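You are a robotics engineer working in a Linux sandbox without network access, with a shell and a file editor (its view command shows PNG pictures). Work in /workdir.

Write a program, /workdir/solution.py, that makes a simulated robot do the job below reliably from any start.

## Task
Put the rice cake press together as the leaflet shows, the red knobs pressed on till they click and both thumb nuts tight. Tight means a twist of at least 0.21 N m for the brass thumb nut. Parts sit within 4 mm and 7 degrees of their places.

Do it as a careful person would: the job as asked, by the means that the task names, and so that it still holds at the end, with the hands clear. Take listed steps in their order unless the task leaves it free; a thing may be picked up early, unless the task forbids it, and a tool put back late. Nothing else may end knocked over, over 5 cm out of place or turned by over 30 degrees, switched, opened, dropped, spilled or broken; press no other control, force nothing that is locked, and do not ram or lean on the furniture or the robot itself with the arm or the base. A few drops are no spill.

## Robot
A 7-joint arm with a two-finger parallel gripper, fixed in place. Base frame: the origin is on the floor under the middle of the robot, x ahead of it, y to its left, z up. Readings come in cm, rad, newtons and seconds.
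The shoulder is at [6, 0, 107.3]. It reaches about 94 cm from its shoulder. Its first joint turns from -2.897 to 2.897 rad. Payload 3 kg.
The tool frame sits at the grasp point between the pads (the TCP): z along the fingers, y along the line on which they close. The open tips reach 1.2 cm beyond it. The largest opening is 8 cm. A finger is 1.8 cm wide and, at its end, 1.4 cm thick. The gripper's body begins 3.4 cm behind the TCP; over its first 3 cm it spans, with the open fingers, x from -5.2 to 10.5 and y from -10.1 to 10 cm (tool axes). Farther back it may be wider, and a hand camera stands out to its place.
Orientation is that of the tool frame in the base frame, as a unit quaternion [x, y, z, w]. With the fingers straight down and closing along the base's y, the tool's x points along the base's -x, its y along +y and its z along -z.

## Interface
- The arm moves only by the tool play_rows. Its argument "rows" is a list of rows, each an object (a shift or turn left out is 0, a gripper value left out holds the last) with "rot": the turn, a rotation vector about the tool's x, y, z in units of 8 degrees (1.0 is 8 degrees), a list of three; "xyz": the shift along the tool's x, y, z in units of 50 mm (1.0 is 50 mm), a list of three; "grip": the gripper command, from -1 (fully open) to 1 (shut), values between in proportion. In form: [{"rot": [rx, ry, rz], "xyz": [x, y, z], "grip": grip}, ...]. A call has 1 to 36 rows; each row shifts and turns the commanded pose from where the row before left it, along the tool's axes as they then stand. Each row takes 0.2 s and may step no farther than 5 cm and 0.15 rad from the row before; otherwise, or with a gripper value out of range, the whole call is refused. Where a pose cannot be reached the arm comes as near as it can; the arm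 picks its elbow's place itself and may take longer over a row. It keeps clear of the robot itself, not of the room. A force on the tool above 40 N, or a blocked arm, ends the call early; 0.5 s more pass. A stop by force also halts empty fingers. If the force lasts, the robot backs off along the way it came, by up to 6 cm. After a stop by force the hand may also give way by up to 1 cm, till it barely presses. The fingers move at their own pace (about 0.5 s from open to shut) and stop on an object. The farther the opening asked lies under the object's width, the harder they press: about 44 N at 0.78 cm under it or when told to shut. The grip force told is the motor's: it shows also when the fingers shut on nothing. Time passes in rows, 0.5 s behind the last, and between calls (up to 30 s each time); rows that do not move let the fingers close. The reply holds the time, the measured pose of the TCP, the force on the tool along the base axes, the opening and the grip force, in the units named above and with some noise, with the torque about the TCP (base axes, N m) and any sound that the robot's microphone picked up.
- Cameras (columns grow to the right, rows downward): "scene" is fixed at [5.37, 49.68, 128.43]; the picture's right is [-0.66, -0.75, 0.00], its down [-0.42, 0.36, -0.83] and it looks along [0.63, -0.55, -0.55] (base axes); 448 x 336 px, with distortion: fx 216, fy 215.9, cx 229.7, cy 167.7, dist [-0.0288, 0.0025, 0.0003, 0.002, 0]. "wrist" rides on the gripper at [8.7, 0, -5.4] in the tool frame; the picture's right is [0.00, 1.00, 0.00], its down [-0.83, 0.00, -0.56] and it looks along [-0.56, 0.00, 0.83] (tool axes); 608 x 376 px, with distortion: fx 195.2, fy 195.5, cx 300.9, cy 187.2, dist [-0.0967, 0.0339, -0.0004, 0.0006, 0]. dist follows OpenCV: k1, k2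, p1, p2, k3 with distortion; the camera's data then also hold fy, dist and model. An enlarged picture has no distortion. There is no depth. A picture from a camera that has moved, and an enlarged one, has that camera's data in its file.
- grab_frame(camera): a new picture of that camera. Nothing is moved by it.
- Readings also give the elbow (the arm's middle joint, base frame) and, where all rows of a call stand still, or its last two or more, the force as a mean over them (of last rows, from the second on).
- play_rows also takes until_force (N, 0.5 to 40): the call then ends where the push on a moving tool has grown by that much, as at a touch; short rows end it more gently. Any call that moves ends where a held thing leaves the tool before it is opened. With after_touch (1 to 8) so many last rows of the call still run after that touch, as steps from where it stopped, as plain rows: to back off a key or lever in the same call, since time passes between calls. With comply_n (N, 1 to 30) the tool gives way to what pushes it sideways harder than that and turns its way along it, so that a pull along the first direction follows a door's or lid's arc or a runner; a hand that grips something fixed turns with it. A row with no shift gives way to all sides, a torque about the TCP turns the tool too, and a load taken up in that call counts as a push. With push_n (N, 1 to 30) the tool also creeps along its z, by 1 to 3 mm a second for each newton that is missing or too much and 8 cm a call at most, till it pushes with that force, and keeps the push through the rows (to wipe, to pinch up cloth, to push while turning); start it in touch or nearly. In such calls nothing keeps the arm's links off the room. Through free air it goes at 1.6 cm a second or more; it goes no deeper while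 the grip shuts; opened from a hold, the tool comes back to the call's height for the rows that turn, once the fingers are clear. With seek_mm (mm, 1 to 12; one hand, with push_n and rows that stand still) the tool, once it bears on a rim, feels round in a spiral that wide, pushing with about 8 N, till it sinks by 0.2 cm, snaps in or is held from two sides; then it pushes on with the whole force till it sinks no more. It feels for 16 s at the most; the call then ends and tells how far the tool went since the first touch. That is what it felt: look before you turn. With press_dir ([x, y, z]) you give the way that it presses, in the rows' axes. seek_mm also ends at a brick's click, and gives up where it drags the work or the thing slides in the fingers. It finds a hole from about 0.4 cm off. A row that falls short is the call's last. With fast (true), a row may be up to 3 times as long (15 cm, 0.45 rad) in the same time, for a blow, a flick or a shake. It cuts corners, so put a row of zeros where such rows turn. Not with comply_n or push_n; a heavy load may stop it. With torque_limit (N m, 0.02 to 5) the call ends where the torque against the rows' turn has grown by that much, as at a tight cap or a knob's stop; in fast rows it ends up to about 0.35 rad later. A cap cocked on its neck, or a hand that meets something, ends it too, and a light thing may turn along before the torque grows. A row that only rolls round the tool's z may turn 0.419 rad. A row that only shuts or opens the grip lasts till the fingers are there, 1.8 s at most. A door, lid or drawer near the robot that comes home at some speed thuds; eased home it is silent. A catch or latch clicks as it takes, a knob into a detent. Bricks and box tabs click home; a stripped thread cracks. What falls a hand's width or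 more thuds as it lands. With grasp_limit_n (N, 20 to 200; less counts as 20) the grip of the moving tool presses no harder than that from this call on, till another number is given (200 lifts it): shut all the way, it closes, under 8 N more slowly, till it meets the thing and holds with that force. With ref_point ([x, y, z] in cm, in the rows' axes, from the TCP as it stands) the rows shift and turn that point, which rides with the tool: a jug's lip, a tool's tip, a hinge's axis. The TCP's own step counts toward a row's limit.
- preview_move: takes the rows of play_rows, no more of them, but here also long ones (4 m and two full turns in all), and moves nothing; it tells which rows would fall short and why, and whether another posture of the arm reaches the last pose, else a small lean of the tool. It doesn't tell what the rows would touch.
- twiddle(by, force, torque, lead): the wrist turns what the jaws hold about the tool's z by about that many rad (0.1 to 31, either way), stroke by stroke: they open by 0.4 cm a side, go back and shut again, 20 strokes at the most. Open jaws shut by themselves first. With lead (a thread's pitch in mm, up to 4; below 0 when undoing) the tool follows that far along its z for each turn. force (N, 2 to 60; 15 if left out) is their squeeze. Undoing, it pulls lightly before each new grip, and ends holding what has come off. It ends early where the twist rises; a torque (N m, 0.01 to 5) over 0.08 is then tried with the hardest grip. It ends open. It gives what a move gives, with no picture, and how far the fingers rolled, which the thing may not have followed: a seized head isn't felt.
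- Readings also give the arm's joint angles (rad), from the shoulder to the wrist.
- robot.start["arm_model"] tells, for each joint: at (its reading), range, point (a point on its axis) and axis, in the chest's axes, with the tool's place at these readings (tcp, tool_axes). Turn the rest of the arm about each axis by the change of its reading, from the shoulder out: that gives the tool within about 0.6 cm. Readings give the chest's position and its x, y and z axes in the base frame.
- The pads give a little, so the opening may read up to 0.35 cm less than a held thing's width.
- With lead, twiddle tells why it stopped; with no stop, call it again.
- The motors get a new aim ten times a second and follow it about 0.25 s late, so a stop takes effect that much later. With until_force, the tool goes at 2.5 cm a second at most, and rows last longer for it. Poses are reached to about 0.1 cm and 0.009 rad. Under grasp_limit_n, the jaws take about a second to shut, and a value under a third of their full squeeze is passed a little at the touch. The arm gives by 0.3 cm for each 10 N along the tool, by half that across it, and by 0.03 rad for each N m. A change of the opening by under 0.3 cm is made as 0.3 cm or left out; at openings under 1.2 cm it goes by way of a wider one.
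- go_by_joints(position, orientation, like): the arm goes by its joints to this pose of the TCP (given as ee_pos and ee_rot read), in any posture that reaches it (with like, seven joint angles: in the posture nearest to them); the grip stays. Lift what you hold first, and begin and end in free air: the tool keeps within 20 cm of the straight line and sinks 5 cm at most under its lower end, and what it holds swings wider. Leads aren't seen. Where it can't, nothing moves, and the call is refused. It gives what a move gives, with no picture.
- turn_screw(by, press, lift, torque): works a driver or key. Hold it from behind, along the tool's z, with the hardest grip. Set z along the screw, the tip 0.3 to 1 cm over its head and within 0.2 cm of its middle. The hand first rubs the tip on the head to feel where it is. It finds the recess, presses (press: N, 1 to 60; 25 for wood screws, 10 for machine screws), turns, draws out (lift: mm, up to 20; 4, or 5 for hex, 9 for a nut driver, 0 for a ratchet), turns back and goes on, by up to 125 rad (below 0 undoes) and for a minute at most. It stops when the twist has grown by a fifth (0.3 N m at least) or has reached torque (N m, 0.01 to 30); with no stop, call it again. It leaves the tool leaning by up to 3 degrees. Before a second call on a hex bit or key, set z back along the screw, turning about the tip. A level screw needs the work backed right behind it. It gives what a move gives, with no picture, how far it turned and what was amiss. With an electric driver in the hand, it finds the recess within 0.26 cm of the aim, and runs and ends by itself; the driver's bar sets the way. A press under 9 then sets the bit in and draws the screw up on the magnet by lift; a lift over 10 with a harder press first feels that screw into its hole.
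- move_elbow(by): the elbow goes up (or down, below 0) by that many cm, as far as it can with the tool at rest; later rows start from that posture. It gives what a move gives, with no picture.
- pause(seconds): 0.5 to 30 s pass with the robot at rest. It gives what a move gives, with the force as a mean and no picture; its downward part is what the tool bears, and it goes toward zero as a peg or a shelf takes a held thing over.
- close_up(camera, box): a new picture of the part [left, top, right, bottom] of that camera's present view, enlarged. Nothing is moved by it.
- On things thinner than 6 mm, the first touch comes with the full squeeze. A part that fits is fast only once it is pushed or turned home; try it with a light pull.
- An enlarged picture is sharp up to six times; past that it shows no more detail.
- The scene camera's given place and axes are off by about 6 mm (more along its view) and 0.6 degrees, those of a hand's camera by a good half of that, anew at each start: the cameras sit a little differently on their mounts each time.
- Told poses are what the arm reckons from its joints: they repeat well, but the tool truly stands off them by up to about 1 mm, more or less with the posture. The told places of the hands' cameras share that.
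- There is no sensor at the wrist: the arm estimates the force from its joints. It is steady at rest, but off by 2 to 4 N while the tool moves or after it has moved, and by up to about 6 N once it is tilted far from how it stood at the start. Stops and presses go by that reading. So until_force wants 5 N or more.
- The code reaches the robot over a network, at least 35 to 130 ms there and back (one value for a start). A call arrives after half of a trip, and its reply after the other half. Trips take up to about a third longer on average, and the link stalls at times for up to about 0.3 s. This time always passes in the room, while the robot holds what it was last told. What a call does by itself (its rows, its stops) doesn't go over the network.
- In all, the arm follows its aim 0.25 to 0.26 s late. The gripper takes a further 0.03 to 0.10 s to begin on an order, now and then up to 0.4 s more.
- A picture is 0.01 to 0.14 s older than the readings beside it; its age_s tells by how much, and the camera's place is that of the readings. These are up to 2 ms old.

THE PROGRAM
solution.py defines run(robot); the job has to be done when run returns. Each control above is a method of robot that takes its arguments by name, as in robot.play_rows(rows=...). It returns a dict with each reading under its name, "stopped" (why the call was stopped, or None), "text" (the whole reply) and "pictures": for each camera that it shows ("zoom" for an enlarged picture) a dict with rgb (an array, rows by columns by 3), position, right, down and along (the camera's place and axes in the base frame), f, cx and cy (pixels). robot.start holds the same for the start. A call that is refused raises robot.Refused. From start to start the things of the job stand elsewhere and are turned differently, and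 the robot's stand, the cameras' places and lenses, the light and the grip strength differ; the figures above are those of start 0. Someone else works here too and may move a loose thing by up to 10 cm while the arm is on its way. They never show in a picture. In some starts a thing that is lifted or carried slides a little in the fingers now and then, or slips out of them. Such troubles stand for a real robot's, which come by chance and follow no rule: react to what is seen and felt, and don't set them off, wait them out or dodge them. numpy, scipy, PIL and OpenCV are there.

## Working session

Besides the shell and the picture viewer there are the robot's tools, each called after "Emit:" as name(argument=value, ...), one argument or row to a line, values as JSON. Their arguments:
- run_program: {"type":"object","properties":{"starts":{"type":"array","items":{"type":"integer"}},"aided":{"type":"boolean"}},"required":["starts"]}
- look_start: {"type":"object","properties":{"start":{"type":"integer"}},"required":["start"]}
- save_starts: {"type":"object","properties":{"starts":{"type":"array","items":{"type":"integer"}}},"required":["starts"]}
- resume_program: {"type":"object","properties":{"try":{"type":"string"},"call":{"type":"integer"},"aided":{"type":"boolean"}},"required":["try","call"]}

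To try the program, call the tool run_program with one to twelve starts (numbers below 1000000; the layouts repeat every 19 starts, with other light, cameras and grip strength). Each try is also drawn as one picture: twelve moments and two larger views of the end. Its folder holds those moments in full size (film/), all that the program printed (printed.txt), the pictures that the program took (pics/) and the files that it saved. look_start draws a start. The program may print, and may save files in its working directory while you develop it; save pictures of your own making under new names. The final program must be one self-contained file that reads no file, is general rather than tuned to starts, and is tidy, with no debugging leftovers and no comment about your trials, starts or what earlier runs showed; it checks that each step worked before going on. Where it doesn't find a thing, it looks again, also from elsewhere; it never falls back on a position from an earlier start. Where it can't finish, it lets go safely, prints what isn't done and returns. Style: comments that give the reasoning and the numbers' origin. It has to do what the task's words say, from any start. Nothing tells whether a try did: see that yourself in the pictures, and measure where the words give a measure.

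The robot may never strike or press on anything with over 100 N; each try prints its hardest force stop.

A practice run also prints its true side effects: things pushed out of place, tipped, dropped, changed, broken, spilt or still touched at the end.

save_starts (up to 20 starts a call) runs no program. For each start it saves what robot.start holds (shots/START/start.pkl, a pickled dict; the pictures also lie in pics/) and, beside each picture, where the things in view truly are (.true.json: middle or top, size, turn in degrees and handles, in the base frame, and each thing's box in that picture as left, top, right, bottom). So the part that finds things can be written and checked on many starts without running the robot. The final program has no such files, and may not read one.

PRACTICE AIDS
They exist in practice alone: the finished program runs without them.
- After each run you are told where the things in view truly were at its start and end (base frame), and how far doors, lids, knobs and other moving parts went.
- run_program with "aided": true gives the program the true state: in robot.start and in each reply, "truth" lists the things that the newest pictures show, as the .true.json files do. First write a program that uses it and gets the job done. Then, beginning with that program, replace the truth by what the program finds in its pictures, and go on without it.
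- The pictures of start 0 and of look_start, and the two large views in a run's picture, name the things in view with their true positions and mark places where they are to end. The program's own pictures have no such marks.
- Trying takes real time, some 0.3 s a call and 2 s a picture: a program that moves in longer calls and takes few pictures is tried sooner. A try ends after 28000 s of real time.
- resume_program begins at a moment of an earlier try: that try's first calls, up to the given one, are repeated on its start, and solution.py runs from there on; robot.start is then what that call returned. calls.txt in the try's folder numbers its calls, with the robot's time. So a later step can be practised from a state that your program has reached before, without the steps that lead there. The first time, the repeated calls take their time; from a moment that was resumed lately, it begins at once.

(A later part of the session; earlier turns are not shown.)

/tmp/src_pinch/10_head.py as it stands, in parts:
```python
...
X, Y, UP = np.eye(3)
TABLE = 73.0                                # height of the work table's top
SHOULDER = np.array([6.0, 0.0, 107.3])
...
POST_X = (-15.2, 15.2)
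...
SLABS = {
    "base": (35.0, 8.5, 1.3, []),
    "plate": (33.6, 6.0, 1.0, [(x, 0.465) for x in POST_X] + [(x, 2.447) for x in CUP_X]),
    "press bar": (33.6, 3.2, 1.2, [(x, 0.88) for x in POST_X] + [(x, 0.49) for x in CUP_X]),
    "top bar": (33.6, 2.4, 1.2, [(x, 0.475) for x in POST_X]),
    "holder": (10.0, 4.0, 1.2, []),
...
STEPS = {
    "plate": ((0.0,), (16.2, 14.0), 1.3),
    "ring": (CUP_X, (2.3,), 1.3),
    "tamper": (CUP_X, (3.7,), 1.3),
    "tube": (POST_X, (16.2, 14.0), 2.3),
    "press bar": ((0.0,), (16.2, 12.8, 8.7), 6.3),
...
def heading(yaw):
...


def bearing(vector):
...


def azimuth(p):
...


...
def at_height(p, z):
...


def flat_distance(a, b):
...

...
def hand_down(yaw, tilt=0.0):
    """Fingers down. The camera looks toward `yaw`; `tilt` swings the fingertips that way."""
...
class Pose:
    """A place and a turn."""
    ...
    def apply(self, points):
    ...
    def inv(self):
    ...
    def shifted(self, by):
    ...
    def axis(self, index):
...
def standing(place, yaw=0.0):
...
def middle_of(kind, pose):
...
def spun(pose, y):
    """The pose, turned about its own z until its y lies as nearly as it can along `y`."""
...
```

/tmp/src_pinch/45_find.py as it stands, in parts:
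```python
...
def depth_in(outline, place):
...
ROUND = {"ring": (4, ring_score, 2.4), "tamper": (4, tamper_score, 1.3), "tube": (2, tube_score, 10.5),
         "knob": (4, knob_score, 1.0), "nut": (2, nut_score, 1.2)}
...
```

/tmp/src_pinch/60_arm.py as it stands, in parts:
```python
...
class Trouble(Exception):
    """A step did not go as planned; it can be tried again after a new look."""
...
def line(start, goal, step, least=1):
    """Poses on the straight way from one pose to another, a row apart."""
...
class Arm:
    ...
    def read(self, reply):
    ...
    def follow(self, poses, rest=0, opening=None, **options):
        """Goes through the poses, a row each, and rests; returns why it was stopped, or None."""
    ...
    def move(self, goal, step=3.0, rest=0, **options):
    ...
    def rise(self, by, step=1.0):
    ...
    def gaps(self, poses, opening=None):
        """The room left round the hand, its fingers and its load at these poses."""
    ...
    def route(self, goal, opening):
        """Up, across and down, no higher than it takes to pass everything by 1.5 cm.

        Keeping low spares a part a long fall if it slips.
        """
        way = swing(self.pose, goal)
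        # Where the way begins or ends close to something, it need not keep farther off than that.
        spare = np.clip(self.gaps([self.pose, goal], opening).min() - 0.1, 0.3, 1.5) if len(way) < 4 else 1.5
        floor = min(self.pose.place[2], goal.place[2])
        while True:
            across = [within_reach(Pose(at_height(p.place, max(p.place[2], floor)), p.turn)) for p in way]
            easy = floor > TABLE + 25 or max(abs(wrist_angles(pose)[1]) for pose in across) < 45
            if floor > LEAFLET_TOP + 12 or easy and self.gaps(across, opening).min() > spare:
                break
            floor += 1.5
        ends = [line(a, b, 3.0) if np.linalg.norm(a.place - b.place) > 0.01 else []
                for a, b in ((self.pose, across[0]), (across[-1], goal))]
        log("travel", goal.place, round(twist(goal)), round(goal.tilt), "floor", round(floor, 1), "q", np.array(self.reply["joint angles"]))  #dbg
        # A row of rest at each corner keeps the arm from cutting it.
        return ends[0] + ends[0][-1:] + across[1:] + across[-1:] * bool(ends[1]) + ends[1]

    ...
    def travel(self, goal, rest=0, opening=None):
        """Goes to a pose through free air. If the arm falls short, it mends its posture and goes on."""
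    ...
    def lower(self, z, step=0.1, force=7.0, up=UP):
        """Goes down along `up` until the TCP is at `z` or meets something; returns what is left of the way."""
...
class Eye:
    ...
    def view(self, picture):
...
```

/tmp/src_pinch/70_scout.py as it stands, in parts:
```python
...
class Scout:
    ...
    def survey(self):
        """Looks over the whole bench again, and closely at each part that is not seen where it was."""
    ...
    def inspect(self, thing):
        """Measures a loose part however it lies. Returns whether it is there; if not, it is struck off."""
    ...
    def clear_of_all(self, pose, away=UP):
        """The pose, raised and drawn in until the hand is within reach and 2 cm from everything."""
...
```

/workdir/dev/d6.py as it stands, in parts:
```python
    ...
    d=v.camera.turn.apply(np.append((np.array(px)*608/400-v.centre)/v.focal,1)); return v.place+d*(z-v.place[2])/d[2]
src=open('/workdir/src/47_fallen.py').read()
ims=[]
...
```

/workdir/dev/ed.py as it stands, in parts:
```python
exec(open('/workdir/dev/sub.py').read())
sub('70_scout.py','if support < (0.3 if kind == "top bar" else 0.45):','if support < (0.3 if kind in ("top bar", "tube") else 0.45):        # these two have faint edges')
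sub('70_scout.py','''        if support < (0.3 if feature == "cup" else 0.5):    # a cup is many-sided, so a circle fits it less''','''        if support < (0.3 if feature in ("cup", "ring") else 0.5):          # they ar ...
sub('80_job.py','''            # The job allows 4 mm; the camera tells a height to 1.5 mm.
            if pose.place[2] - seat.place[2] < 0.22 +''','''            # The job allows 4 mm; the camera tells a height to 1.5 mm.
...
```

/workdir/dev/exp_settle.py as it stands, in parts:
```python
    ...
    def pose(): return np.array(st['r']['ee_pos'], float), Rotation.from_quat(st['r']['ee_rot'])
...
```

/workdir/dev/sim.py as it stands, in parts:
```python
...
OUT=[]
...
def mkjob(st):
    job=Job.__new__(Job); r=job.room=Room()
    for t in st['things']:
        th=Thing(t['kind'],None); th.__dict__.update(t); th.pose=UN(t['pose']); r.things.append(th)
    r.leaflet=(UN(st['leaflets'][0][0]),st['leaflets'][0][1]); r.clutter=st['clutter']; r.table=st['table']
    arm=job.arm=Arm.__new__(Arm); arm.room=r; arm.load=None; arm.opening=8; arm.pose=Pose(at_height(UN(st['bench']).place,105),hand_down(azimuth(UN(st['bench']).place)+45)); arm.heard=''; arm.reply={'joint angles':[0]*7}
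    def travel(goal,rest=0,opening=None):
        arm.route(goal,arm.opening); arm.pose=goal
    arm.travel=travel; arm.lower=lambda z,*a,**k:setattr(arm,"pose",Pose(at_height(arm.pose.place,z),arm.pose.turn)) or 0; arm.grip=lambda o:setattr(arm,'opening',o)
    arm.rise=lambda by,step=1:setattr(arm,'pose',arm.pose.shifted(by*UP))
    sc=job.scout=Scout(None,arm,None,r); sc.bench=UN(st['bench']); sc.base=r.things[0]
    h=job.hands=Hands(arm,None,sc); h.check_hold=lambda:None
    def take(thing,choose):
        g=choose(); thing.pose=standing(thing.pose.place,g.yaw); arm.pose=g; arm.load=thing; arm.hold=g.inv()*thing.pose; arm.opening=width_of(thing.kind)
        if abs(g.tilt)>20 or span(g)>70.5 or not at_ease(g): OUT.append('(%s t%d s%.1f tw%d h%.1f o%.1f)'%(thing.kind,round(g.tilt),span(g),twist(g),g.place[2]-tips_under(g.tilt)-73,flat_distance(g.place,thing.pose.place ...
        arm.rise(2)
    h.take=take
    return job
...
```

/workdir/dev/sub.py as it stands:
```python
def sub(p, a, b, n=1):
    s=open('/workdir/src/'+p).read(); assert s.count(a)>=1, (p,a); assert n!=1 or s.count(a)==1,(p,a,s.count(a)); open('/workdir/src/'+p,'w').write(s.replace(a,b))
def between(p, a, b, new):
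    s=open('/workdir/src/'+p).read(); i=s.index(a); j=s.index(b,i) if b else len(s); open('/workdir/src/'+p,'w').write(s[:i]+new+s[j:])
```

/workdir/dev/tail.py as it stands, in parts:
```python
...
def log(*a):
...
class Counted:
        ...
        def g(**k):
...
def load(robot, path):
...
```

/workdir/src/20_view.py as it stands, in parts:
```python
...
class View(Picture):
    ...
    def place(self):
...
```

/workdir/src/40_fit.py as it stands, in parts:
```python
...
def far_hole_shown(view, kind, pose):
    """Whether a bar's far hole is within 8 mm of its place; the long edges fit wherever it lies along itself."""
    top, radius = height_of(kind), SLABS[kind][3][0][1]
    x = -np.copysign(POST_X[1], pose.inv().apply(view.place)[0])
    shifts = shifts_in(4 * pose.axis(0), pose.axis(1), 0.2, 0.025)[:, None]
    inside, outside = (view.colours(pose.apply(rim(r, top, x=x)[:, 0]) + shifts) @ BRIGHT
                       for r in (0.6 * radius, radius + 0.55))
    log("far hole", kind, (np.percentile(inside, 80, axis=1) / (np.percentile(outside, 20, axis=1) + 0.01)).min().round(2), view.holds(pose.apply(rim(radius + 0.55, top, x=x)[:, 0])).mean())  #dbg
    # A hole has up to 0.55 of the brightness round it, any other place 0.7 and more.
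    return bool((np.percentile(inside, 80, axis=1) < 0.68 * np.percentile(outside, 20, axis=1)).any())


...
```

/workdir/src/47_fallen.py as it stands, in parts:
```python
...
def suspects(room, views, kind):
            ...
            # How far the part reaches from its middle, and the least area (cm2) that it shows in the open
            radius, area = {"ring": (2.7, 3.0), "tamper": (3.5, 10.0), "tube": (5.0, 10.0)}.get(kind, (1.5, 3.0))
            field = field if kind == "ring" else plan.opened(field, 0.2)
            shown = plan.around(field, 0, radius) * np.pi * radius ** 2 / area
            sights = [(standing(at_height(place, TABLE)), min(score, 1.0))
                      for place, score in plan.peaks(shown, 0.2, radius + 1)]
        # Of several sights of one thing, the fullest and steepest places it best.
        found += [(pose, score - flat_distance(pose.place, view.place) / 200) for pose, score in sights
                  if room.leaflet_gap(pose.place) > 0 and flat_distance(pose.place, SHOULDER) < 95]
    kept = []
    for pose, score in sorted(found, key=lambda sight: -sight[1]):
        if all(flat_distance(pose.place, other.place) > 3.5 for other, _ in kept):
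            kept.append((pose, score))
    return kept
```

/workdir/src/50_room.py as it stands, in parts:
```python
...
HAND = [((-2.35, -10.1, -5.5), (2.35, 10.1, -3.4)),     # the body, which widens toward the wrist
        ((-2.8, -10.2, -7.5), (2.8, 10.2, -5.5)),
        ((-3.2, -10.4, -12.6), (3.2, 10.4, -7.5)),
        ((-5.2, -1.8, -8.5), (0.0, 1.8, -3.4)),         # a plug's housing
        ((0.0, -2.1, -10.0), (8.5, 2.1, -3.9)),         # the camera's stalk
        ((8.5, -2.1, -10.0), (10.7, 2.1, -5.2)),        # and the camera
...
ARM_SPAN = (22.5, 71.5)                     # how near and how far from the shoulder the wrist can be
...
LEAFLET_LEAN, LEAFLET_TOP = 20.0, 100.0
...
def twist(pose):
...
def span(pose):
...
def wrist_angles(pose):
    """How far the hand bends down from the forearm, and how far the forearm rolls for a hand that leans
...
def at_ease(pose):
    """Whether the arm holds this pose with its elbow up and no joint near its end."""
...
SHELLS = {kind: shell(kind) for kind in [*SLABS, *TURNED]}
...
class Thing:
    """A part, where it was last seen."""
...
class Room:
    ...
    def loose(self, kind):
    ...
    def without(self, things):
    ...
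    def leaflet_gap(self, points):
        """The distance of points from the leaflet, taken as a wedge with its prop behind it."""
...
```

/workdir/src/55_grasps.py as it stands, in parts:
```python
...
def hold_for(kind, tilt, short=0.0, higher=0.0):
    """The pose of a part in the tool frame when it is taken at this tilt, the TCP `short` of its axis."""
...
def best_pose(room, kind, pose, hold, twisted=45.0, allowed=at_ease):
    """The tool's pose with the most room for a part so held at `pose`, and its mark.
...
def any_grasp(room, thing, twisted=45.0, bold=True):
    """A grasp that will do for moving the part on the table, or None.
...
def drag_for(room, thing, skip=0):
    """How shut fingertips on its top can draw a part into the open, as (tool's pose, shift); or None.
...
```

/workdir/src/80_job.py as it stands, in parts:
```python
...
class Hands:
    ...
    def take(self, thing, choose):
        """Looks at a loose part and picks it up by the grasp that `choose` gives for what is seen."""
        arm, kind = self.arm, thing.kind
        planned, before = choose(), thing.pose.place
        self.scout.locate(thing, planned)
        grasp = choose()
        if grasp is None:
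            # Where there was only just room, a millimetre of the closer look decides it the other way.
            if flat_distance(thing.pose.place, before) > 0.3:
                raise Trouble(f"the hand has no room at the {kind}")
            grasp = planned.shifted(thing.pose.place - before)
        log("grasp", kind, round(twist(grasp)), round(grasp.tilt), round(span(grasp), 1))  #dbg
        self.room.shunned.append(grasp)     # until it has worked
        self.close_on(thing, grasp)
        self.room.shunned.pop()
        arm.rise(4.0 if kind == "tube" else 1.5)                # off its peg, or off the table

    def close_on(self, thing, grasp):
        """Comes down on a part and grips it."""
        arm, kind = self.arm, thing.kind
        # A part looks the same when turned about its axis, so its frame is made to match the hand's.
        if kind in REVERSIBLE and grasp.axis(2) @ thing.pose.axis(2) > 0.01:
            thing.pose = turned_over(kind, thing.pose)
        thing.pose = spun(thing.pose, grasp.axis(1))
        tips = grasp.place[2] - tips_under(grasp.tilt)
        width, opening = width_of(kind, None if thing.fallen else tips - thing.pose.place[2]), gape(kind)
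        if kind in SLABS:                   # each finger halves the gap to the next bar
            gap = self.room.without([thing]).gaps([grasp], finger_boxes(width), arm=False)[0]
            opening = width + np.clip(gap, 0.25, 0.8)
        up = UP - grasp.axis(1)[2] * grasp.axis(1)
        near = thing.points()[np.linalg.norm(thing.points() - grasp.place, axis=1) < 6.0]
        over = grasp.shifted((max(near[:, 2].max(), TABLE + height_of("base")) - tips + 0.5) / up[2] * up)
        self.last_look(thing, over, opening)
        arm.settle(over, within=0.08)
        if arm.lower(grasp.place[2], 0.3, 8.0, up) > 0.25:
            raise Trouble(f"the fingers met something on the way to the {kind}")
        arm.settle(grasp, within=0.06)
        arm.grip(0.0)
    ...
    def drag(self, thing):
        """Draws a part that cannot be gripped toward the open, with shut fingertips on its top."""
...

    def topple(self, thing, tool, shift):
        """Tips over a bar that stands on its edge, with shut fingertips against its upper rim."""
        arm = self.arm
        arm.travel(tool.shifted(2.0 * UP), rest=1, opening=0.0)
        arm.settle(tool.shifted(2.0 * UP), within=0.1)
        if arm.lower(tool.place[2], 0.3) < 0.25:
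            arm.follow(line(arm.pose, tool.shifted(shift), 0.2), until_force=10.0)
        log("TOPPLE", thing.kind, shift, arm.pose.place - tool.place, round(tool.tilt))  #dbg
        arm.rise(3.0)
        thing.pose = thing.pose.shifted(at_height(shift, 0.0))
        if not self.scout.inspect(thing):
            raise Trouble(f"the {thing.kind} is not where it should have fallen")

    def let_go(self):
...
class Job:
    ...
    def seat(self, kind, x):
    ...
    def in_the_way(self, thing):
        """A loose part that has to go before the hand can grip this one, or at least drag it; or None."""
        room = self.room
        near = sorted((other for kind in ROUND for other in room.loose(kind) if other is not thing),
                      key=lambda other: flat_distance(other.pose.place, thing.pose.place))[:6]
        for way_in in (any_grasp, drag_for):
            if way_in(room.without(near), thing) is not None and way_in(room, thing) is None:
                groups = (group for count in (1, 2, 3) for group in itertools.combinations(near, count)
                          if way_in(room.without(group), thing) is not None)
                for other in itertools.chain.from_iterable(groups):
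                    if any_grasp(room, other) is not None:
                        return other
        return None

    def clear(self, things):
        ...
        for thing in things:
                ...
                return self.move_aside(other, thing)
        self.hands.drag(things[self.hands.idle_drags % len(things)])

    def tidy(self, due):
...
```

View /workdir/v/map.png

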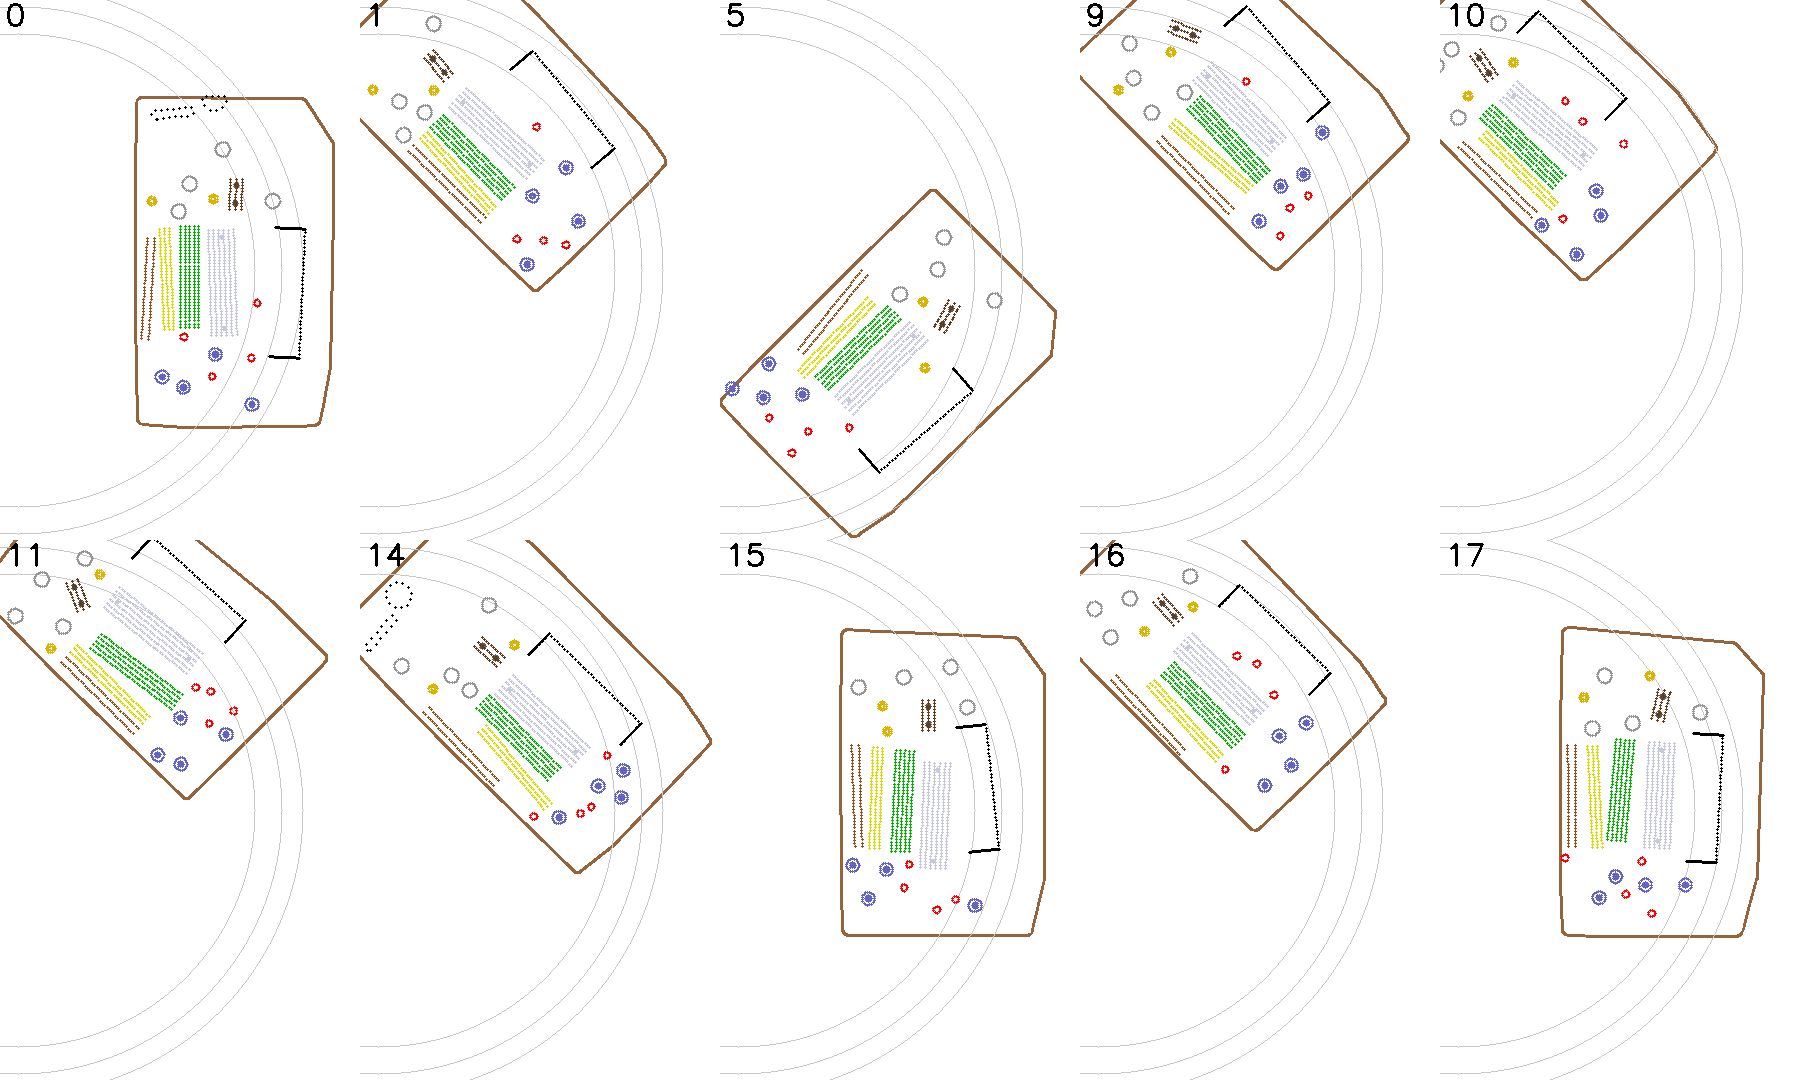

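```bash
cd /workdir; cat > /tmp/ed1.py <<'E'
exec(open('/workdir/dev/sub.py').read())
open('/workdir/src/55_grasps.py','a').write('''

def rake_grasp(room, bar):
    """A grasp toward one end of a bar, the fingers pointing at its long end; or None.

    The bar then hangs down when the arm is stretched out. At more than 33 degrees it would meet the hand.
    """
    for tilt, aside in itertools.product((-33, -27), (11.0, 8.0, 13.0)):
        hold = hold_for(bar.kind, tilt) * Pose(-aside * X)
        grasp, mark = best_pose(room.without([bar]), bar.kind, bar.pose, hold)
        if mark > 0:
            return grasp
    return None


def rake_stroke(room, thing, kind, hold):
    """The tool's poses with which the end of a bar so held draws a part straight toward the robot; or None."""
    length, width, thickness, _ = SLABS[kind]
    room, points, middle = room.without([thing]), thing.points(), middle_of(thing.kind, thing.pose)
    out, others = heading(azimuth(middle)), cKDTree(room.points()[:, :2])
    # The bar may have pivoted by 3 degrees between the pads, which is 1.5 cm at its end; so it begins well behind.
    behind = at_height(middle + (((points - middle) @ out).max() + 2.5) * out, TABLE + 0.3)
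    end, box = hold.apply([-length / 2, 0.0, thickness]), [((-length / 2, -width / 2, 0.0), (0.0, width / 2, thickness))]
    turns = [hand_down(azimuth(middle), 90.0 + slant + hold.inv().tilt) for slant in np.arange(3.0, 25.0, 0.5)]
    stroke = []
    for far in np.arange(0.0, flat_distance(middle, SHOULDER) - 76.0, 0.5):
        tools = (Pose(behind - far * out - turn.apply(end), turn) for turn in turns)        # the steepest first
        tool = next((tool for tool in tools if span(tool) < ARM_SPAN[1] - 1.0 and at_ease(tool)), None)
        drawn = points - max(far - 2.5, 0.0) * out
        if tool is None or min(room.gaps([tool], HAND)[0], room.gaps([tool * hold], box, arm=False)[0]) < 1.0 or \\
                far > 3.0 and min(others.query(drawn[:, :2])[0].min(), room.leaflet_gap(drawn).min()) < 1.0:
            break
        stroke.append(tool)
    # It ends where the hand can best go on: at a grasp, or else as near as may be.
    for count in range(len(stroke), 11, -4):
        if any_grasp(room, Thing(thing.kind, thing.pose.shifted((3.0 - count / 2) * out))) is not None:
            return stroke[:count]
    return stroke if len(stroke) > 11 else None


def rake_for(room, thing):
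    """A loose bar with which a part at the end of the arm's reach can be drawn in, or None."""
    if thing.kind in ROUND and flat_distance(thing.pose.place, SHOULDER) > 84.0:
        for bar in room.loose("top bar") + room.loose("press bar"):
            grasp = None if bar.fallen else rake_grasp(room, bar)
            if grasp is not None and rake_stroke(room, thing, bar.kind, grasp.inv() * spun(bar.pose, grasp.axis(1))):
                return bar
    return None
''')
sub('60_arm.py','if floor > LEAFLET_TOP + 12 or easy','if floor > LEAFLET_TOP + 24 or easy')
sub('47_fallen.py','SHOULDER) < 95]','SHOULDER) < 102]')
sub('40_fit.py','''    """Whether a bar's far hole is within 8 mm of its place; the long edges fit wherever it lies along itself."""''',
 '''    """Whether the hole ahead of the hand is within 8 mm of its place; a bar's long edges fit wherever it lies
    along itself."""''')
sub('40_fit.py','x = -np.copysign(POST_X[1], pose.inv().apply(view.place)[0])','x = np.copysign(POST_X[1], pose.axis(0) @ heading(view.tool.yaw))')
sub('80_job.py','''    def topple(self, thing, tool, shift):''','''    def rake(self, thing, bar):
        """Draws in a part that is beyond the fingers with the end of a bar, and puts the bar back."""
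        arm, before = self.arm, middle_of(thing.kind, thing.pose)
        self.take(bar, lambda: rake_grasp(self.room, bar))
        back, stroke = arm.pose, rake_stroke(self.room, thing, bar.kind, arm.hold)
        log("RAKE", thing.kind, before, stroke and (len(stroke), stroke[0].place, round(stroke[0].tilt), round(stroke[-1].tilt)))  #dbg
        if stroke:
            # The wrist cannot lean sideways while it is stretched out, so the hand first turns upright.
            out = heading(azimuth(before))
            upright = Pose(at_height(SHOULDER + 65.0 * out, stroke[0].place[2]), hand_down(bearing(out)))
            arm.travel(self.scout.clear_of_all(upright))
            arm.travel(stroke[0].shifted(2.5 * UP), rest=2)
            log("rake over", arm.pose.place, round(arm.pose.tilt), np.array(arm.reply["joint angles"]))  #dbg
            # The bar may have slid in the fingers, so its end feels for the table.
            left = arm.lower(stroke[0].place[2] - 0.9, 0.2, 6.0)
            log("rake down", round(left, 2), arm.reply["force"])  #dbg
            arm.rise(0.4, 0.2)
            if left < 1.6:
                arm.follow([tool.shifted((left - 0.5) * UP) for tool in stroke], rest=1, until_force=10.0)
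                arm.move(arm.pose.shifted(1.0 * out), 0.5)
                log("raked", arm.pose.place, round(arm.pose.tilt), np.array(arm.reply["joint angles"]))  #dbg
                thing.pose = thing.pose.shifted(((arm.pose * arm.hold).apply(SHELLS[bar.kind]) @ out).max() * out * 0 + (3.0 - len(stroke) / 2) * out)
            arm.travel(self.scout.clear_of_all(upright))
        arm.travel(back.shifted(2.0 * UP), rest=2)
        arm.lower(back.place[2] - 1.6)
        self.let_go()
        arm.rise(2.0, 0.6)
        if not self.scout.inspect(thing):
            raise Trouble(f"the {thing.kind} is not where it should have been drawn")

    def topple(self, thing, tool, shift):''')
sub('80_job.py','((arm.pose * arm.hold).apply(SHELLS[bar.kind]) @ out).max() * out * 0 + ','')
sub('80_job.py','for way_in in (any_grasp, drag_for):','for way_in in (any_grasp, drag_for, rake_for):')
sub('80_job.py','''        self.hands.drag(things[self.hands.idle_drags % len(things)])
''','''        thing = things[self.hands.idle_drags % len(things)]
        bar = rake_for(self.room, thing) if self.hands.idle_drags or drag_for(self.room, thing) is None else None
        return self.hands.drag(thing) if bar is None else self.hands.rake(thing, bar)
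''')
E
python3 /tmp/ed1.py; cat > dev/trake.py <<'E'
from map import *
ims=[]
for lay,kind,p in ((17,'ring',(92.3,34.0)),(0,'tamper',(90,-45))):
    job=mkjob(pickle.load(open(f'/workdir/states/{lay}.pkl','rb'))); r=job.room
    for k in list(STEPS)[:list(STEPS).index(kind)]:
        for t,x in zip(r.loose(k),STEPS[k][0]): t.pose=job.seat(k,x); t.fitted=True
    t=min(r.loose(kind),key=lambda t:flat_distance(t.pose.place,p)); t.pose=standing([*p,73])
    t0=time.time(); print('drag',drag_for(r,t),time.time()-t0)
    bar=rake_for(r,t); print(bar and bar.kind,time.time()-t0)
    bar=r.loose('top bar')[0]; g=rake_grasp(r,bar); print(g.place,twist(g),g.tilt,wrist_angles(g))
    hold=g.inv()*spun(bar.pose,g.axis(1)); print(hold.place,hold.inv().tilt)
    s=rake_stroke(r,t,bar.kind,hold)
    for tool in (s or [])[::4]: print(tool.place,round(tool.tilt,1),round(span(tool),1),wrist_angles(tool),(tool*hold).apply([-16.8,0,1.2]))
E
cd dev; python3 trake.py
```

```text
drag None 0.05536794662475586
top bar 0.23324894905090332
[43.855 17.611 74.747] 65.53607068192986 -33.00000000000001 [ 30.641 -33.984]
[9.951 0.    8.545] -33.0
[ 92.242  33.977 102.692] 65.5 70.3 [-2.068  0.   ] [96.843 35.79  73.3  ]
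[ 92.3    34.    102.965] 61.5 70.4 [3.693 0.   ] [94.982 35.057 73.3  ]
[ 91.163  33.552 103.031] 60.0 69.2 [2.203 0.   ] [93.122 34.324 73.3  ]
[ 89.302  32.819 103.031] 60.0 67.2 [-2.367  0.   ] [91.261 33.591 73.3  ]
[ 87.441  32.086 103.031] 60.0 65.2 [-6.055  0.   ] [89.4   32.857 73.3  ]
[ 85.58   31.353 103.031] 60.0 63.2 [-9.235  0.   ] [87.539 32.124 73.3  ]
[ 83.72   30.62  103.031] 60.0 61.2 [-12.075   0.   ] [85.678 31.391 73.3  ]
[ 81.859  29.886 103.031] 60.0 59.2 [-14.664   0.   ] [83.818 30.658 73.3  ]
[ 79.998  29.153 103.031] 60.0 57.2 [-17.058   0.   ] [81.957 29.925 73.3  ]
drag None 0.034218549728393555
top bar 0.12215185165405273
[ 48.63  -19.226  74.747] -69.08004512432973 -33.0 [32.136 34.633]
[ 9.951 -0.     8.545] -33.0
[ 87.67  -43.752 102.213] 70.0 70.5 [-7.891  0.   ] [ 94.048 -47.169  73.3  ]
[ 87.7   -43.768 102.648] 66.0 70.3 [-2.759  0.   ] [ 92.285 -46.224  73.3  ]
[ 87.753 -43.796 102.939] 62.0 70.4 [2.937 0.   ] [ 90.522 -45.28   73.3  ]
[ 86.903 -43.341 103.031] 60.0 69.5 [2.871 0.   ] [ 88.759 -44.335  73.3  ]
[ 85.14  -42.397 103.031] 60.0 67.5 [-1.861  0.   ] [ 86.996 -43.391  73.3  ]
[ 83.378 -41.452 103.031] 60.0 65.5 [-5.63  0.  ] [ 85.233 -42.446  73.3  ]
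[ 81.615 -40.508 103.031] 60.0 63.5 [-8.862  0.   ] [ 83.47  -41.502  73.3  ]
[ 79.852 -39.563 103.031] 60.0 61.5 [-11.738   0.   ] [ 81.708 -40.558  73.3  ]
[ 78.089 -38.619 103.031] 60.0 59.5 [-14.355   0.   ] [ 79.945 -39.613  73.3  ]
[ 76.326 -37.674 103.031] 60.0 57.5 [-16.771   0.   ] [ 78.182 -38.669  73.3  ]
```

```bash
cd /workdir; cat > /tmp/ed2.py <<'E'
exec(open('/workdir/dev/sub.py').read())
sub('55_grasps.py','itertools.product((-33, -27), (11.0, 8.0, 13.0))','itertools.product((-33, -28, -23), (11.0, 13.0, 8.0))')
sub('80_job.py','''# off its peg, or off the table
''','''# off its peg, or off the table
        if kind in ROUND:
            self.leave_edge()

    def leave_edge(self):
        """Carries a part low and inward from the table's edge before it is lifted, so that a fall ends on the table."""
        arm = self.arm

        def worth(shift):
            return min(depth_in(self.room.table, arm.pose.place + shift), 14.0) - np.linalg.norm(shift) / 10 - shift[2]

        # The higher way passes over rings too.
        shifts = [far * heading(way) + z * UP for far in (3, 6, 9, 12) for way in range(0, 360, 15) for z in (0.0, 1.7)]
        for shift in sorted(shifts, key=worth, reverse=True):
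            if worth(shift) < worth(np.zeros(3)) + 1.5:
                return
            way = line(arm.pose.shifted(shift[2] * UP), arm.pose.shifted(shift), 1.0)
            if all(map(at_ease, way)) and arm.gaps(way).min() > 0.6:
                log("INWARD", arm.load.kind, round(depth_in(self.room.table, arm.pose.place), 1), shift)  #dbg
                arm.rise(shift[2])
                return arm.move(way[-1], 2.0)
''')
E
python3 /tmp/ed2.py; cd dev; python3 - <<'E'
s=open('sim.py').read()
s=s.replace("        arm.rise(2)\n","        arm.rise(1.5)\n        if thing.kind in ROUND:\n            d=depth_in(r.table,arm.pose.place); h.leave_edge()\n            if d<10: OUT.append('<%s %.0f-%.0f>'%(thing.kind,d,depth_in(r.table,arm.pose.place)))\n")
s=s.replace("    sc=job.scout=","    arm.move=lambda g,*a,**k:setattr(arm,'pose',g)\n    sc=job.scout=")
open('sim.py','w').write(s)
E
(timeout 560 python3 sim.py 0 1 2 3 4 5 6 7 8  > /tmp/simA.txt 2>&1 &) ; timeout 560 python3 sim.py 9 10 11 12 13 14 15 16 17 18 > /tmp/simB.txt 2>&1; cat /tmp/simA.txt /tmp/simB.txt | sed 's/([^)]*)//g'
```

```text
0   <tamper 9-14>  <tamper 8-14> <tamper 8-14> <tube 10-16>   <nut 5-14> 27s
1 <ring 7-15>  <tamper 5-14> <tamper 7-15> <knob 9-15> <knob 5-14> 11s
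2 <tamper 9-13> <tamper 6-15> <knob 9-14> <knob 2-12> <nut 7-15> 8s
3 EARLY:knob <ring 9-14> <ring 4-13> <ring 9-14> <tamper 5-14> <tamper 5-15> <tamper 4-14> <tamper 9-15> <nut 4-13> <nut 7-16> 7s
4 <tamper 9-14> <tamper 8-14> <knob 9-14> <knob 6-14> <nut 5-14> 8s
5 <ring 9-15>  <tamper 3-15> <tamper 0-7> <tamper 10-14> <knob 9-14> <knob 6-15> 10s
6 EARLY:knob <ring 4-14> <ring 9-14> <tamper 7-16> <tamper 5-16> <tamper 6-14> <knob 9-14>   6s
7 EARLY:nut  <ring 10-14> <ring 5-14> <ring 5-11> <tamper 8-14> <tamper 5-14> <tamper 7-14> <knob 6-9> 12s
8 EARLY:knob EARLY:knob  <tamper 6-14> <tamper 3-15> <nut 8-14> 10s
9 EARLY:knob  <ring 9-14> <ring 9-15> <tamper 8-14>    <knob 8-14> <nut 6-14> 17s
10 EARLY:knob EARLY:knob  <tamper 4-16> <tamper 5-15> <knob 7-15> 9s
11 <ring 4-13>  <tamper 4-15> <tamper 7-15> <tamper 6-15> <tube 8-14> <nut 5-15>  14s
12 <ring 4-13> <ring 5-14> <tamper 7-13> <tamper 10-15> <knob 8-14> <knob 8-14> 5s
13 EARLY:knob EARLY:nut <ring 5-14> <ring 4-13> <tamper 9-14> <knob 6-14> 13s
14 <ring 8-14> <tamper 9-15>  <tamper 9-15>  <knob 4-14>  8s
15 <ring 6-15>   <tamper 4-14> <tamper 9-14>  <tamper 9-15> <knob 9-14> 8s
16  <tamper 9-14> <tamper 8-14> <knob 8-14>  17s
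17  <knob 1-13> <knob 8-14> <nut 8-17> 17s
18 <ring 4-15> <ring 5-12> <ring 10-14> <tamper 4-14> <tamper 10-14> <knob 4-16> 7s
```

```bash
cd /workdir; python3 dev/build.py until=tube0; cat dev/lg.sh
```

```text
#!/bin/bash
d=$(ls -d /workdir/runs/$1* | tail -1)
grep -v -E "travel|seen |settled|^  File|^    .*[~^]|^$" $d/log.txt | cut -c1-${2:-220}
```

Emit:
run_program(
  starts=[74,76],
)

```text
start 74: the program ran to its end; ended at 457 s after 269 calls; force stops 0; side effects: none; picture: runs/073_start74/film.png
truly, at the start (base frame, cm): press base middle [73.2, 5.0, 81.1], turned -93.0 degrees; green mould plate middle [60.2, 6.8, 73.5], turned -95.0 degrees; yellow press bar middle [51.7, 4.6, 73.6], turned -87.0 degrees; wooden top bar middle [44.0, 4.8, 73.6], turned -89.0 degrees; steel mould ring middle [54.9, 44.9, 74.2], turned -86.0 degrees; white tamper middle [58.6, -22.0, 76.7], turned 100.0 degrees; steel mould ring middle [50.8, 27.4, 74.2], turned -146.0 degrees; white tamper middle [68.5, -24.8, 76.7], turned -141.0 degrees; steel mould ring middle [86.7, 32.7, 74.2], turned -52.0 degrees; white tamper middle [53.1, -29.1, 76.7], turned -58.0 degrees; steel mould ring middle [64.2, 29.1, 74.2], turned -166.0 degrees; white tamper middle [81.8, -24.8, 76.7], turned 68.0 degrees; guide tube middle [74.3, 37.9, 79.4], turned -102.0 degrees; guide tube middle [73.1, 32.1, 79.4], turned -102.0 degrees; red knob middle [67.3, -16.9, 73.9], turned 147.0 degrees; red knob middle [41.7, -15.8, 73.9], turned -128.0 degrees
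truly, at the end (base frame, cm): press base middle [73.2, 5.0, 81.1], turned -93.0 degrees; green mould plate middle [73.2, 4.9, 74.8], turned -93.0 degrees; yellow press bar middle [51.7, 4.6, 73.6], turned -87.0 degrees; wooden top bar middle [44.0, 4.8, 73.6], turned -89.0 degrees; steel mould ring middle [73.0, 1.5, 75.5], turned -119.0 degrees; white tamper middle [73.3, 8.2, 78.0], turned 127.0 degrees; white tamper middle [73.0, 1.6, 78.0], turned -114.0 degrees; steel mould ring middle [72.7, -5.3, 75.5], turned 91.0 degrees; white tamper middle [73.7, 15.1, 78.0], turned -25.0 degrees; steel mould ring middle [73.3, 8.2, 75.5], turned 125.0 degrees; white tamper middle [72.8, -5.4, 78.0], turned 11.0 degrees; guide tube middle [74.3, 37.9, 79.4], turned -102.0 degrees; guide tube middle [57.6, 46.1, 78.2], turned -83.0 degrees; red knob middle [67.3, -16.9, 73.9], turned 147.0 degrees; red knob middle [41.7, -15.8, 73.9], turned -128.0 degrees; red knob middle [62.0, -27.9, 73.9], turned 150.0 degrees

start 76: the program ran to its end; ended at 567 s after 322 calls; force stops 0; side effects: none; picture: runs/073_start76/film.png
truly, at the start (base frame, cm): press base middle [74.3, -4.4, 81.1], turned -88.0 degrees; green mould plate middle [63.3, -2.3, 73.5], turned 90.0 degrees; yellow press bar middle [55.6, -3.2, 73.6], turned -87.0 degrees; wooden top bar middle [49.5, -6.3, 73.6], turned -93.0 degrees; steel mould ring middle [59.6, 19.5, 74.2], turned 40.0 degrees; white tamper middle [61.1, -39.2, 76.7], turned -6.0 degrees; steel mould ring middle [63.3, 28.6, 74.2], turned -111.0 degrees; white tamper middle [71.8, -28.2, 76.7], turned 154.0 degrees; steel mould ring middle [91.1, 22.9, 74.2], turned -116.0 degrees; white tamper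 middle [84.1, -45.0, 76.7], turned 47.0 degrees; steel mould ring middle [74.4, 40.1, 74.2], turned -28.0 degrees; white tamper middle [54.1, -35.7, 76.7], turned 32.0 degrees; guide tube middle [78.9, 28.2, 79.4], turned -93.0 degrees; guide tube middle [78.6, 22.2, 79.4], turned -93.0 degrees; red knob middle [83.9, -29.5, 73.9], turned -8.0 degrees; red knob middle [61.4, -22.4, 73.9], turned -23.0 degrees
truly, at the end (base frame, cm): press base middle [74.3, -4.4, 81.1], turned -88.0 degrees; green mould plate middle [74.4, -4.4, 74.8], turned 92.0 degrees; yellow press bar middle [55.6, -3.2, 73.6], turned -87.0 degrees; wooden top bar middle [49.5, -6.3, 73.6], turned -93.0 degrees; steel mould ring middle [74.2, 5.8, 75.5], turned 139.0 degrees; white tamper middle [74.4, -1.0, 78.0], turned 27.0 degrees; steel mould ring middle [74.4, -1.0, 75.5], turned -139.0 degrees; white tamper middle [74.5, -7.8, 78.0], turned 169.0 degrees; steel mould ring middle [74.7, -14.6, 75.5], turned 35.0 degrees; white tamper middle [74.8, -14.5, 78.0], turned -59.0 degrees; steel mould ring middle [74.5, -7.8, 75.5], turned -62.0 degrees; white tamper middle [74.3, 5.8, 78.0], turned 59.0 degrees; guide tube middle [57.4, 33.7, 78.2], turned -81.0 degrees; guide tube middle [67.9, 36.7, 78.2], turned -81.0 degrees; red knob middle [83.9, -29.5, 73.9], turned -8.0 degrees; red knob middle [61.4, -22.4, 73.9], turned -23.0 degrees
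```

```bash
cd /workdir; for s in 74 76; do echo == $s; dev/lg.sh 073_start$s 200 | grep -E "TROUBLE|=====|RAKE|rake|INWARD|CLEAR|DRAG|inspect|SHORT|UNW|!"; done
```

```text
== 74
  22    36 ===== plate0
  56   107 ===== ring0
  77   140 ===== ring1
 105   180 ===== ring2
 126   213 ===== ring3
 126   213 CLEAR ring [86.74 32.59 73.  ]
 126   213 CLEAR for it tube [73.1  31.96 74.2 ]
 139   242 CLEAR ring [86.73 32.58 73.  ]
 179   313 ===== tamper0
 199   348 ===== tamper1
 223   385 ===== tamper2
 244   417 ===== tamper3
 269   457 ===== tube0
== 76
   0     0 UNWIND [ 0.31 -0.32 -0.98  2.48 -0.34  0.87 -0.42]
   2     4 UNWOUND [-0.68 -0.18  0.01  2.14 -0.    1.18 -0.67] [ 45.08 -31.22 112.03] 38.61432887095313
  24    42 ===== plate0
  47    90    ! stopped in row 13: the force on the tool changed by as much as was ask [74.45, -4.36, 90.49] [0.1, -2.0, 0.6] 5.98 {}
  58   115 ===== ring0
  90   164 ===== ring1
 116   202 ===== ring2
 139   238 ===== ring3
 139   238 CLEAR ring [91.12 23.02 73.  ]
 139   238 CLEAR for it tube [78.51 22.23 74.2 ]
 152   269 CLEAR ring [91.18 23.   73.  ]
 152   269 CLEAR for it tube [78.89 28.22 74.2 ]
 166   294 CLEAR ring [91.16 23.01 73.  ]
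 211   369 ===== tamper0
 219   386 INWARD tamper 8.4 [5.8  1.55 1.7 ]
 233   411 ===== tamper1
 255   450 ===== tamper2
 278   486 ===== tamper3
 278   486 CLEAR tamper [ 84.2 -44.9  73. ]
 289   508 INWARD tamper 7.2 [-4.5   7.79  1.7 ]
 306   542 INWARD tamper 7.3 [4.5  7.79 1.7 ]
 322   567 ===== tube0
```

```bash
cd /workdir; for s in 74 76; do cat runs/070_start$s/printed.txt | head -5; wc -l runs/070_start$s/calls.txt; tail -22 runs/070_start$s/calls.txt | cut -c1-170; done; cat dev/e11.py
```

```text
Looking again, since the ring has moved.
Looking again, since the hand cannot get at the ring.
Looking again, since the hand cannot get at the ring.
Looking again, since the hand cannot get at the ring.
Looking again, since the hand cannot get at the ring.
306 runs/070_start74/calls.txt
285 553.1 s close_up
286 555.5 s play_rows
287 555.5 s close_up
288 558.0 s play_rows
289 558.0 s close_up
290 560.1 s play_rows
291 560.1 s close_up
292 573.9 s play_rows
293 575.3 s play_rows
294 576.5 s play_rows
295 576.6 s close_up
296 578.4 s play_rows
297 578.5 s close_up
298 580.5 s play_rows
299 580.6 s close_up
300 583.0 s play_rows
301 583.0 s close_up
302 585.5 s play_rows
303 585.5 s close_up
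304 597.5 s play_rows
305 598.9 s play_rows
306 602.7 s play_rows
Looking again, since the tamper has moved.
Looking again, since the hand cannot get at the tamper.
Looking again, since the hand cannot get at the tamper.
Looking again, since the hand cannot get at the tamper.
Looking again, since the hand cannot get at the tamper.
462 runs/070_start76/calls.txt
441 880.5 s close_up
442 883.0 s play_rows
443 883.1 s close_up
444 885.5 s play_rows
445 885.6 s close_up
446 888.1 s play_rows
447 888.3 s close_up
448 899.5 s play_rows
449 900.9 s play_rows
450 903.1 s play_rows
451 903.2 s close_up
452 905.7 s play_rows
453 905.8 s close_up
454 908.2 s play_rows
455 908.4 s close_up
456 910.6 s play_rows
457 910.7 s close_up
458 912.8 s play_rows
459 912.9 s close_up
460 925.9 s play_rows
461 927.3 s play_rows
462 931.3 s play_rows

# test only: the first grasp on the plate is made at a place that is off along the bar
_far = far_hole_shown
_first = [True]
def far_hole_shown(view, kind, pose): return True if _first[0] else _far(view, kind, pose)
_close = Hands.close_on
def close_on(self, thing, grasp):
    if _first[0] and thing.kind == "plate":
        rng = np.random.default_rng(int(time.time()) % 10007)
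        d = float(rng.choice([-1, 1]) * rng.uniform(3.0, 6.8)); log("OFFSET", d)
        by = d * thing.pose.axis(0); thing.pose = thing.pose.shifted(by); grasp = grasp.shifted(by)
        try: return _close(self, thing, grasp)
        finally: _first[0] = False
    return _close(self, thing, grasp)
Hands.close_on = close_on
```

```bash
cd /workdir; cat > dev/e12.py <<'E'

# test only: a new look over the table first
_build = Job.build
def build(job):
    job.scout.survey()
    _build(job)
Job.build = build
E
python3 dev/build.py resume=073_start74:ring3 until=tamper0 exp=e12
```

```text
(no output)
```

Emit:
resume_program(
  try="070_start74",
  call=306,
)

```text
start 74: the program ran to its end; ended at 755 s after 75 calls; force stops 0; side effects: none; picture: runs/074_start74/film.png
truly, at the start (base frame, cm): press base middle [73.2, 5.0, 81.1], turned -93.0 degrees; green mould plate middle [60.2, 6.8, 73.5], turned -95.0 degrees; yellow press bar middle [51.7, 4.6, 73.6], turned -87.0 degrees; wooden top bar middle [44.0, 4.8, 73.6], turned -89.0 degrees; steel mould ring middle [54.9, 44.9, 74.2], turned -86.0 degrees; white tamper middle [58.6, -22.0, 76.7], turned 100.0 degrees; steel mould ring middle [50.8, 27.4, 74.2], turned -146.0 degrees; white tamper middle [68.5, -24.8, 76.7], turned -141.0 degrees; steel mould ring middle [86.7, 32.7, 74.2], turned -52.0 degrees; white tamper middle [53.1, -29.1, 76.7], turned -58.0 degrees; steel mould ring middle [64.2, 29.1, 74.2], turned -166.0 degrees; white tamper middle [81.8, -24.8, 76.7], turned 68.0 degrees; guide tube middle [74.3, 37.9, 79.4], turned -102.0 degrees; guide tube middle [73.1, 32.1, 79.4], turned -102.0 degrees; red knob middle [67.3, -16.9, 73.9], turned 147.0 degrees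; red knob middle [41.7, -15.8, 73.9], turned -128.0 degrees
truly, at the end (base frame, cm): press base middle [73.2, 5.0, 81.1], turned -93.0 degrees; green mould plate middle [73.3, 4.9, 74.8], turned -93.0 degrees; yellow press bar middle [51.7, 4.6, 73.6], turned -87.0 degrees; wooden top bar middle [43.7, 4.7, 73.6], turned -89.0 degrees; steel mould ring middle [73.1, 1.4, 75.5], turned -125.0 degrees; white tamper middle [58.6, -22.0, 76.7], turned 100.0 degrees; steel mould ring middle [73.7, 15.1, 75.5], turned -130.0 degrees; white tamper middle [68.5, -24.8, 76.7], turned -141.0 degrees; steel mould ring middle [72.9, -5.3, 75.5], turned -92.0 degrees; white tamper middle [53.1, -29.1, 76.7], turned -58.0 degrees; steel mould ring middle [73.5, 8.3, 75.5], turned 173.0 degrees; white tamper middle [81.8, -24.8, 76.7], turned 68.0 degrees; guide tube middle [74.3, 37.9, 79.4], turned -102.0 degrees; guide tube middle [73.1, 32.1, 79.4], turned -102.0 degrees; red knob middle [67.3, -16.9, 73.9], turned 147.0 degrees; red knob middle [41.7, -15.8, 73.9], turned -128.0 degrees
```

```bash
cd /workdir; dev/lg.sh 074_start74 200 | grep -vE "slab|suspects"; grep travel runs/074_start74/log.txt | cut -c1-150 | sed -n 8,24p; python3 dev/build.py resume=073_start76:tamper3 until=tube0 exp=e12
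```

```text
 144   632 inspect ring [92.4 34.  74.2] 0.0 -> [92.4  33.96 74.17] lean 1 0.95
 144   632 ===== ring3
 144   632 CLEAR ring [92.4  33.96 73.  ]
 146   645 located top bar [43.97  4.65 73.  ] -89.24 0.84
 146   645 grasp top bar 66 -33 41.1
 148   649 last look [ 0.   -0.07  0.13] 0.78
 148   649 far hole top bar 0.07 1.0
 151   654 gripped top bar 2.34 28.2
 152   654 hold top bar [0.01 0.03 0.75] 2.9 0.79 2.34 SLID
 153   656 RAKE ring [92.4  33.96 74.2 ] (34, array([ 92.34,  33.93, 102.69]), 66, 60)
 155   666 rake over [ 92.39  33.86 105.2 ] 65 [ 0.39  1.1  -0.02  0.89  0.1   0.01 -0.07]
 156   670    ! stopped in row 18: the force on the tool changed by as much as was ask [92.4, 33.87, 102.45] [-2.7, -2.8, 2.9] 2.34 {}
 156   670 rake down 0.66 [-2.7, -2.8, 2.9]
 159   680 raked [ 80.61  29.43 103.03] 60 [ 0.38  0.64  0.01  1.74  0.09 -0.29 -0.09]
 173   711 inspect ring [79.4 28.8 74.2] 0.0 -> [81.66 29.66 74.21] lean 0 0.92
 175   720 located ring [81.64 29.63 73.  ] 0.0 1.0
 175   720 grasp ring 153 -8 71.0
 177   724 last look [-0.03 -0.03  0.  ] 0.95
 180   728 gripped ring 4.68 28.2
 181   728 hold ring [-0.   -0.02  0.01] 0.0 0.75 4.68 
 184   735 measured cup [72.82 -5.38 74.3 ] [ 0.08 -0.1 ] 0.67 from [-0.1 -0.  15. ]
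 184   735 aim ring 140 -8
 185   735 hold ring [0.   0.   0.04] 0.0 0.84 4.68 
 187   739 hold ring [-0. -0. -0.] 0.0 0.84 4.68 
 198   752 home ring 0.0 0.09 [0.9, -1.5, -0.1]
 200   754 after ring [ 0.   -0.06  0.01] 0.8 0.0
 201   755 ===== tamper0
 201   755 real 281 cpu 28
 140   628 travel [72.81 37.57 88.07] 82 -30 floor 87.3 q [ 0.32  1.09  0.17  0.87 -0.35  1.2  -1.43]
 142   630 travel [71.44 39.34 87.07] 80 -30 floor 87.1 q [ 0.61  1.07  0.03  0.9  -0.54  1.36 -1.15]
 144   632 travel [50.44  8.36 94.48] -10 -20 floor 88.6 q [ 0.64  1.07  0.03  0.92 -0.55  1.35 -1.11]
 146   645 travel [43.8  17.65 81.3 ] 66 -33 floor 81.3 q [ 0.32  0.08 -0.15  2.27  0.08  1.14  0.12]
 153   656 travel [ 66.5   23.78 102.69] 0 0 floor 94.3 q [ 0.59  0.45 -0.03  2.38 -0.7   0.77 -0.39]
 154   661 travel [ 92.34  33.93 105.19] 0 66 floor 107.1 q [ 0.48  0.35 -0.12  1.72  0.04  1.07 -0.03]
 159   680 travel [ 66.5   23.78 102.69] 0 0 floor 107.2 q [ 0.38  0.64  0.01  1.74  0.09 -0.29 -0.09]
 160   684 travel [43.76 17.61 78.32] 65 -33 floor 94.8 q [ 0.44  0.34 -0.08  1.72  0.03  1.07 -0.02]
 165   701 travel [71.34 24.32 87.33] 91 -10 floor 78.3 q [ 0.59  0.43 -0.02  2.39 -0.68  0.78 -0.41]
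 167   704 travel [80.14 27.91 87.33] 91 -10 floor 87.3 q [ 0.26  0.69  0.16  1.59 -0.36  0.9  -1.33]
 169   706 travel [72.16 39.06 87.07] 81 -30 floor 88.6 q [ 0.32  1.09  0.16  0.87 -0.33  1.21 -1.43]
 171   708 travel [65.74 38.58 85.07] 79 -30 floor 88.1 q [ 0.64  1.1   0.02  0.87 -0.54  1.36 -1.13]
 173   711 travel [81.12 26.2  93.4 ] 152 -8 floor 88.1 q [ 0.66  0.88  0.04  1.3  -0.57  1.2  -0.97]
 175   720 travel [81.64 29.63 77.21] 153 -8 floor 89.2 q [ 0.13  0.93  0.37  1.08 -0.41  1.07 -2.47]
 182   730 travel [67.01  0.22 84.08] 135 -8 floor 90.5 q [ 0.24  1.3   0.32  0.81 -0.45  0.96 -2.49]
 185   735 travel [72.81 -5.37 79.33] 140 -8 floor 92.8 q [-0.19  0.5   0.2   2.06 -0.39  0.52 -2.05]
```

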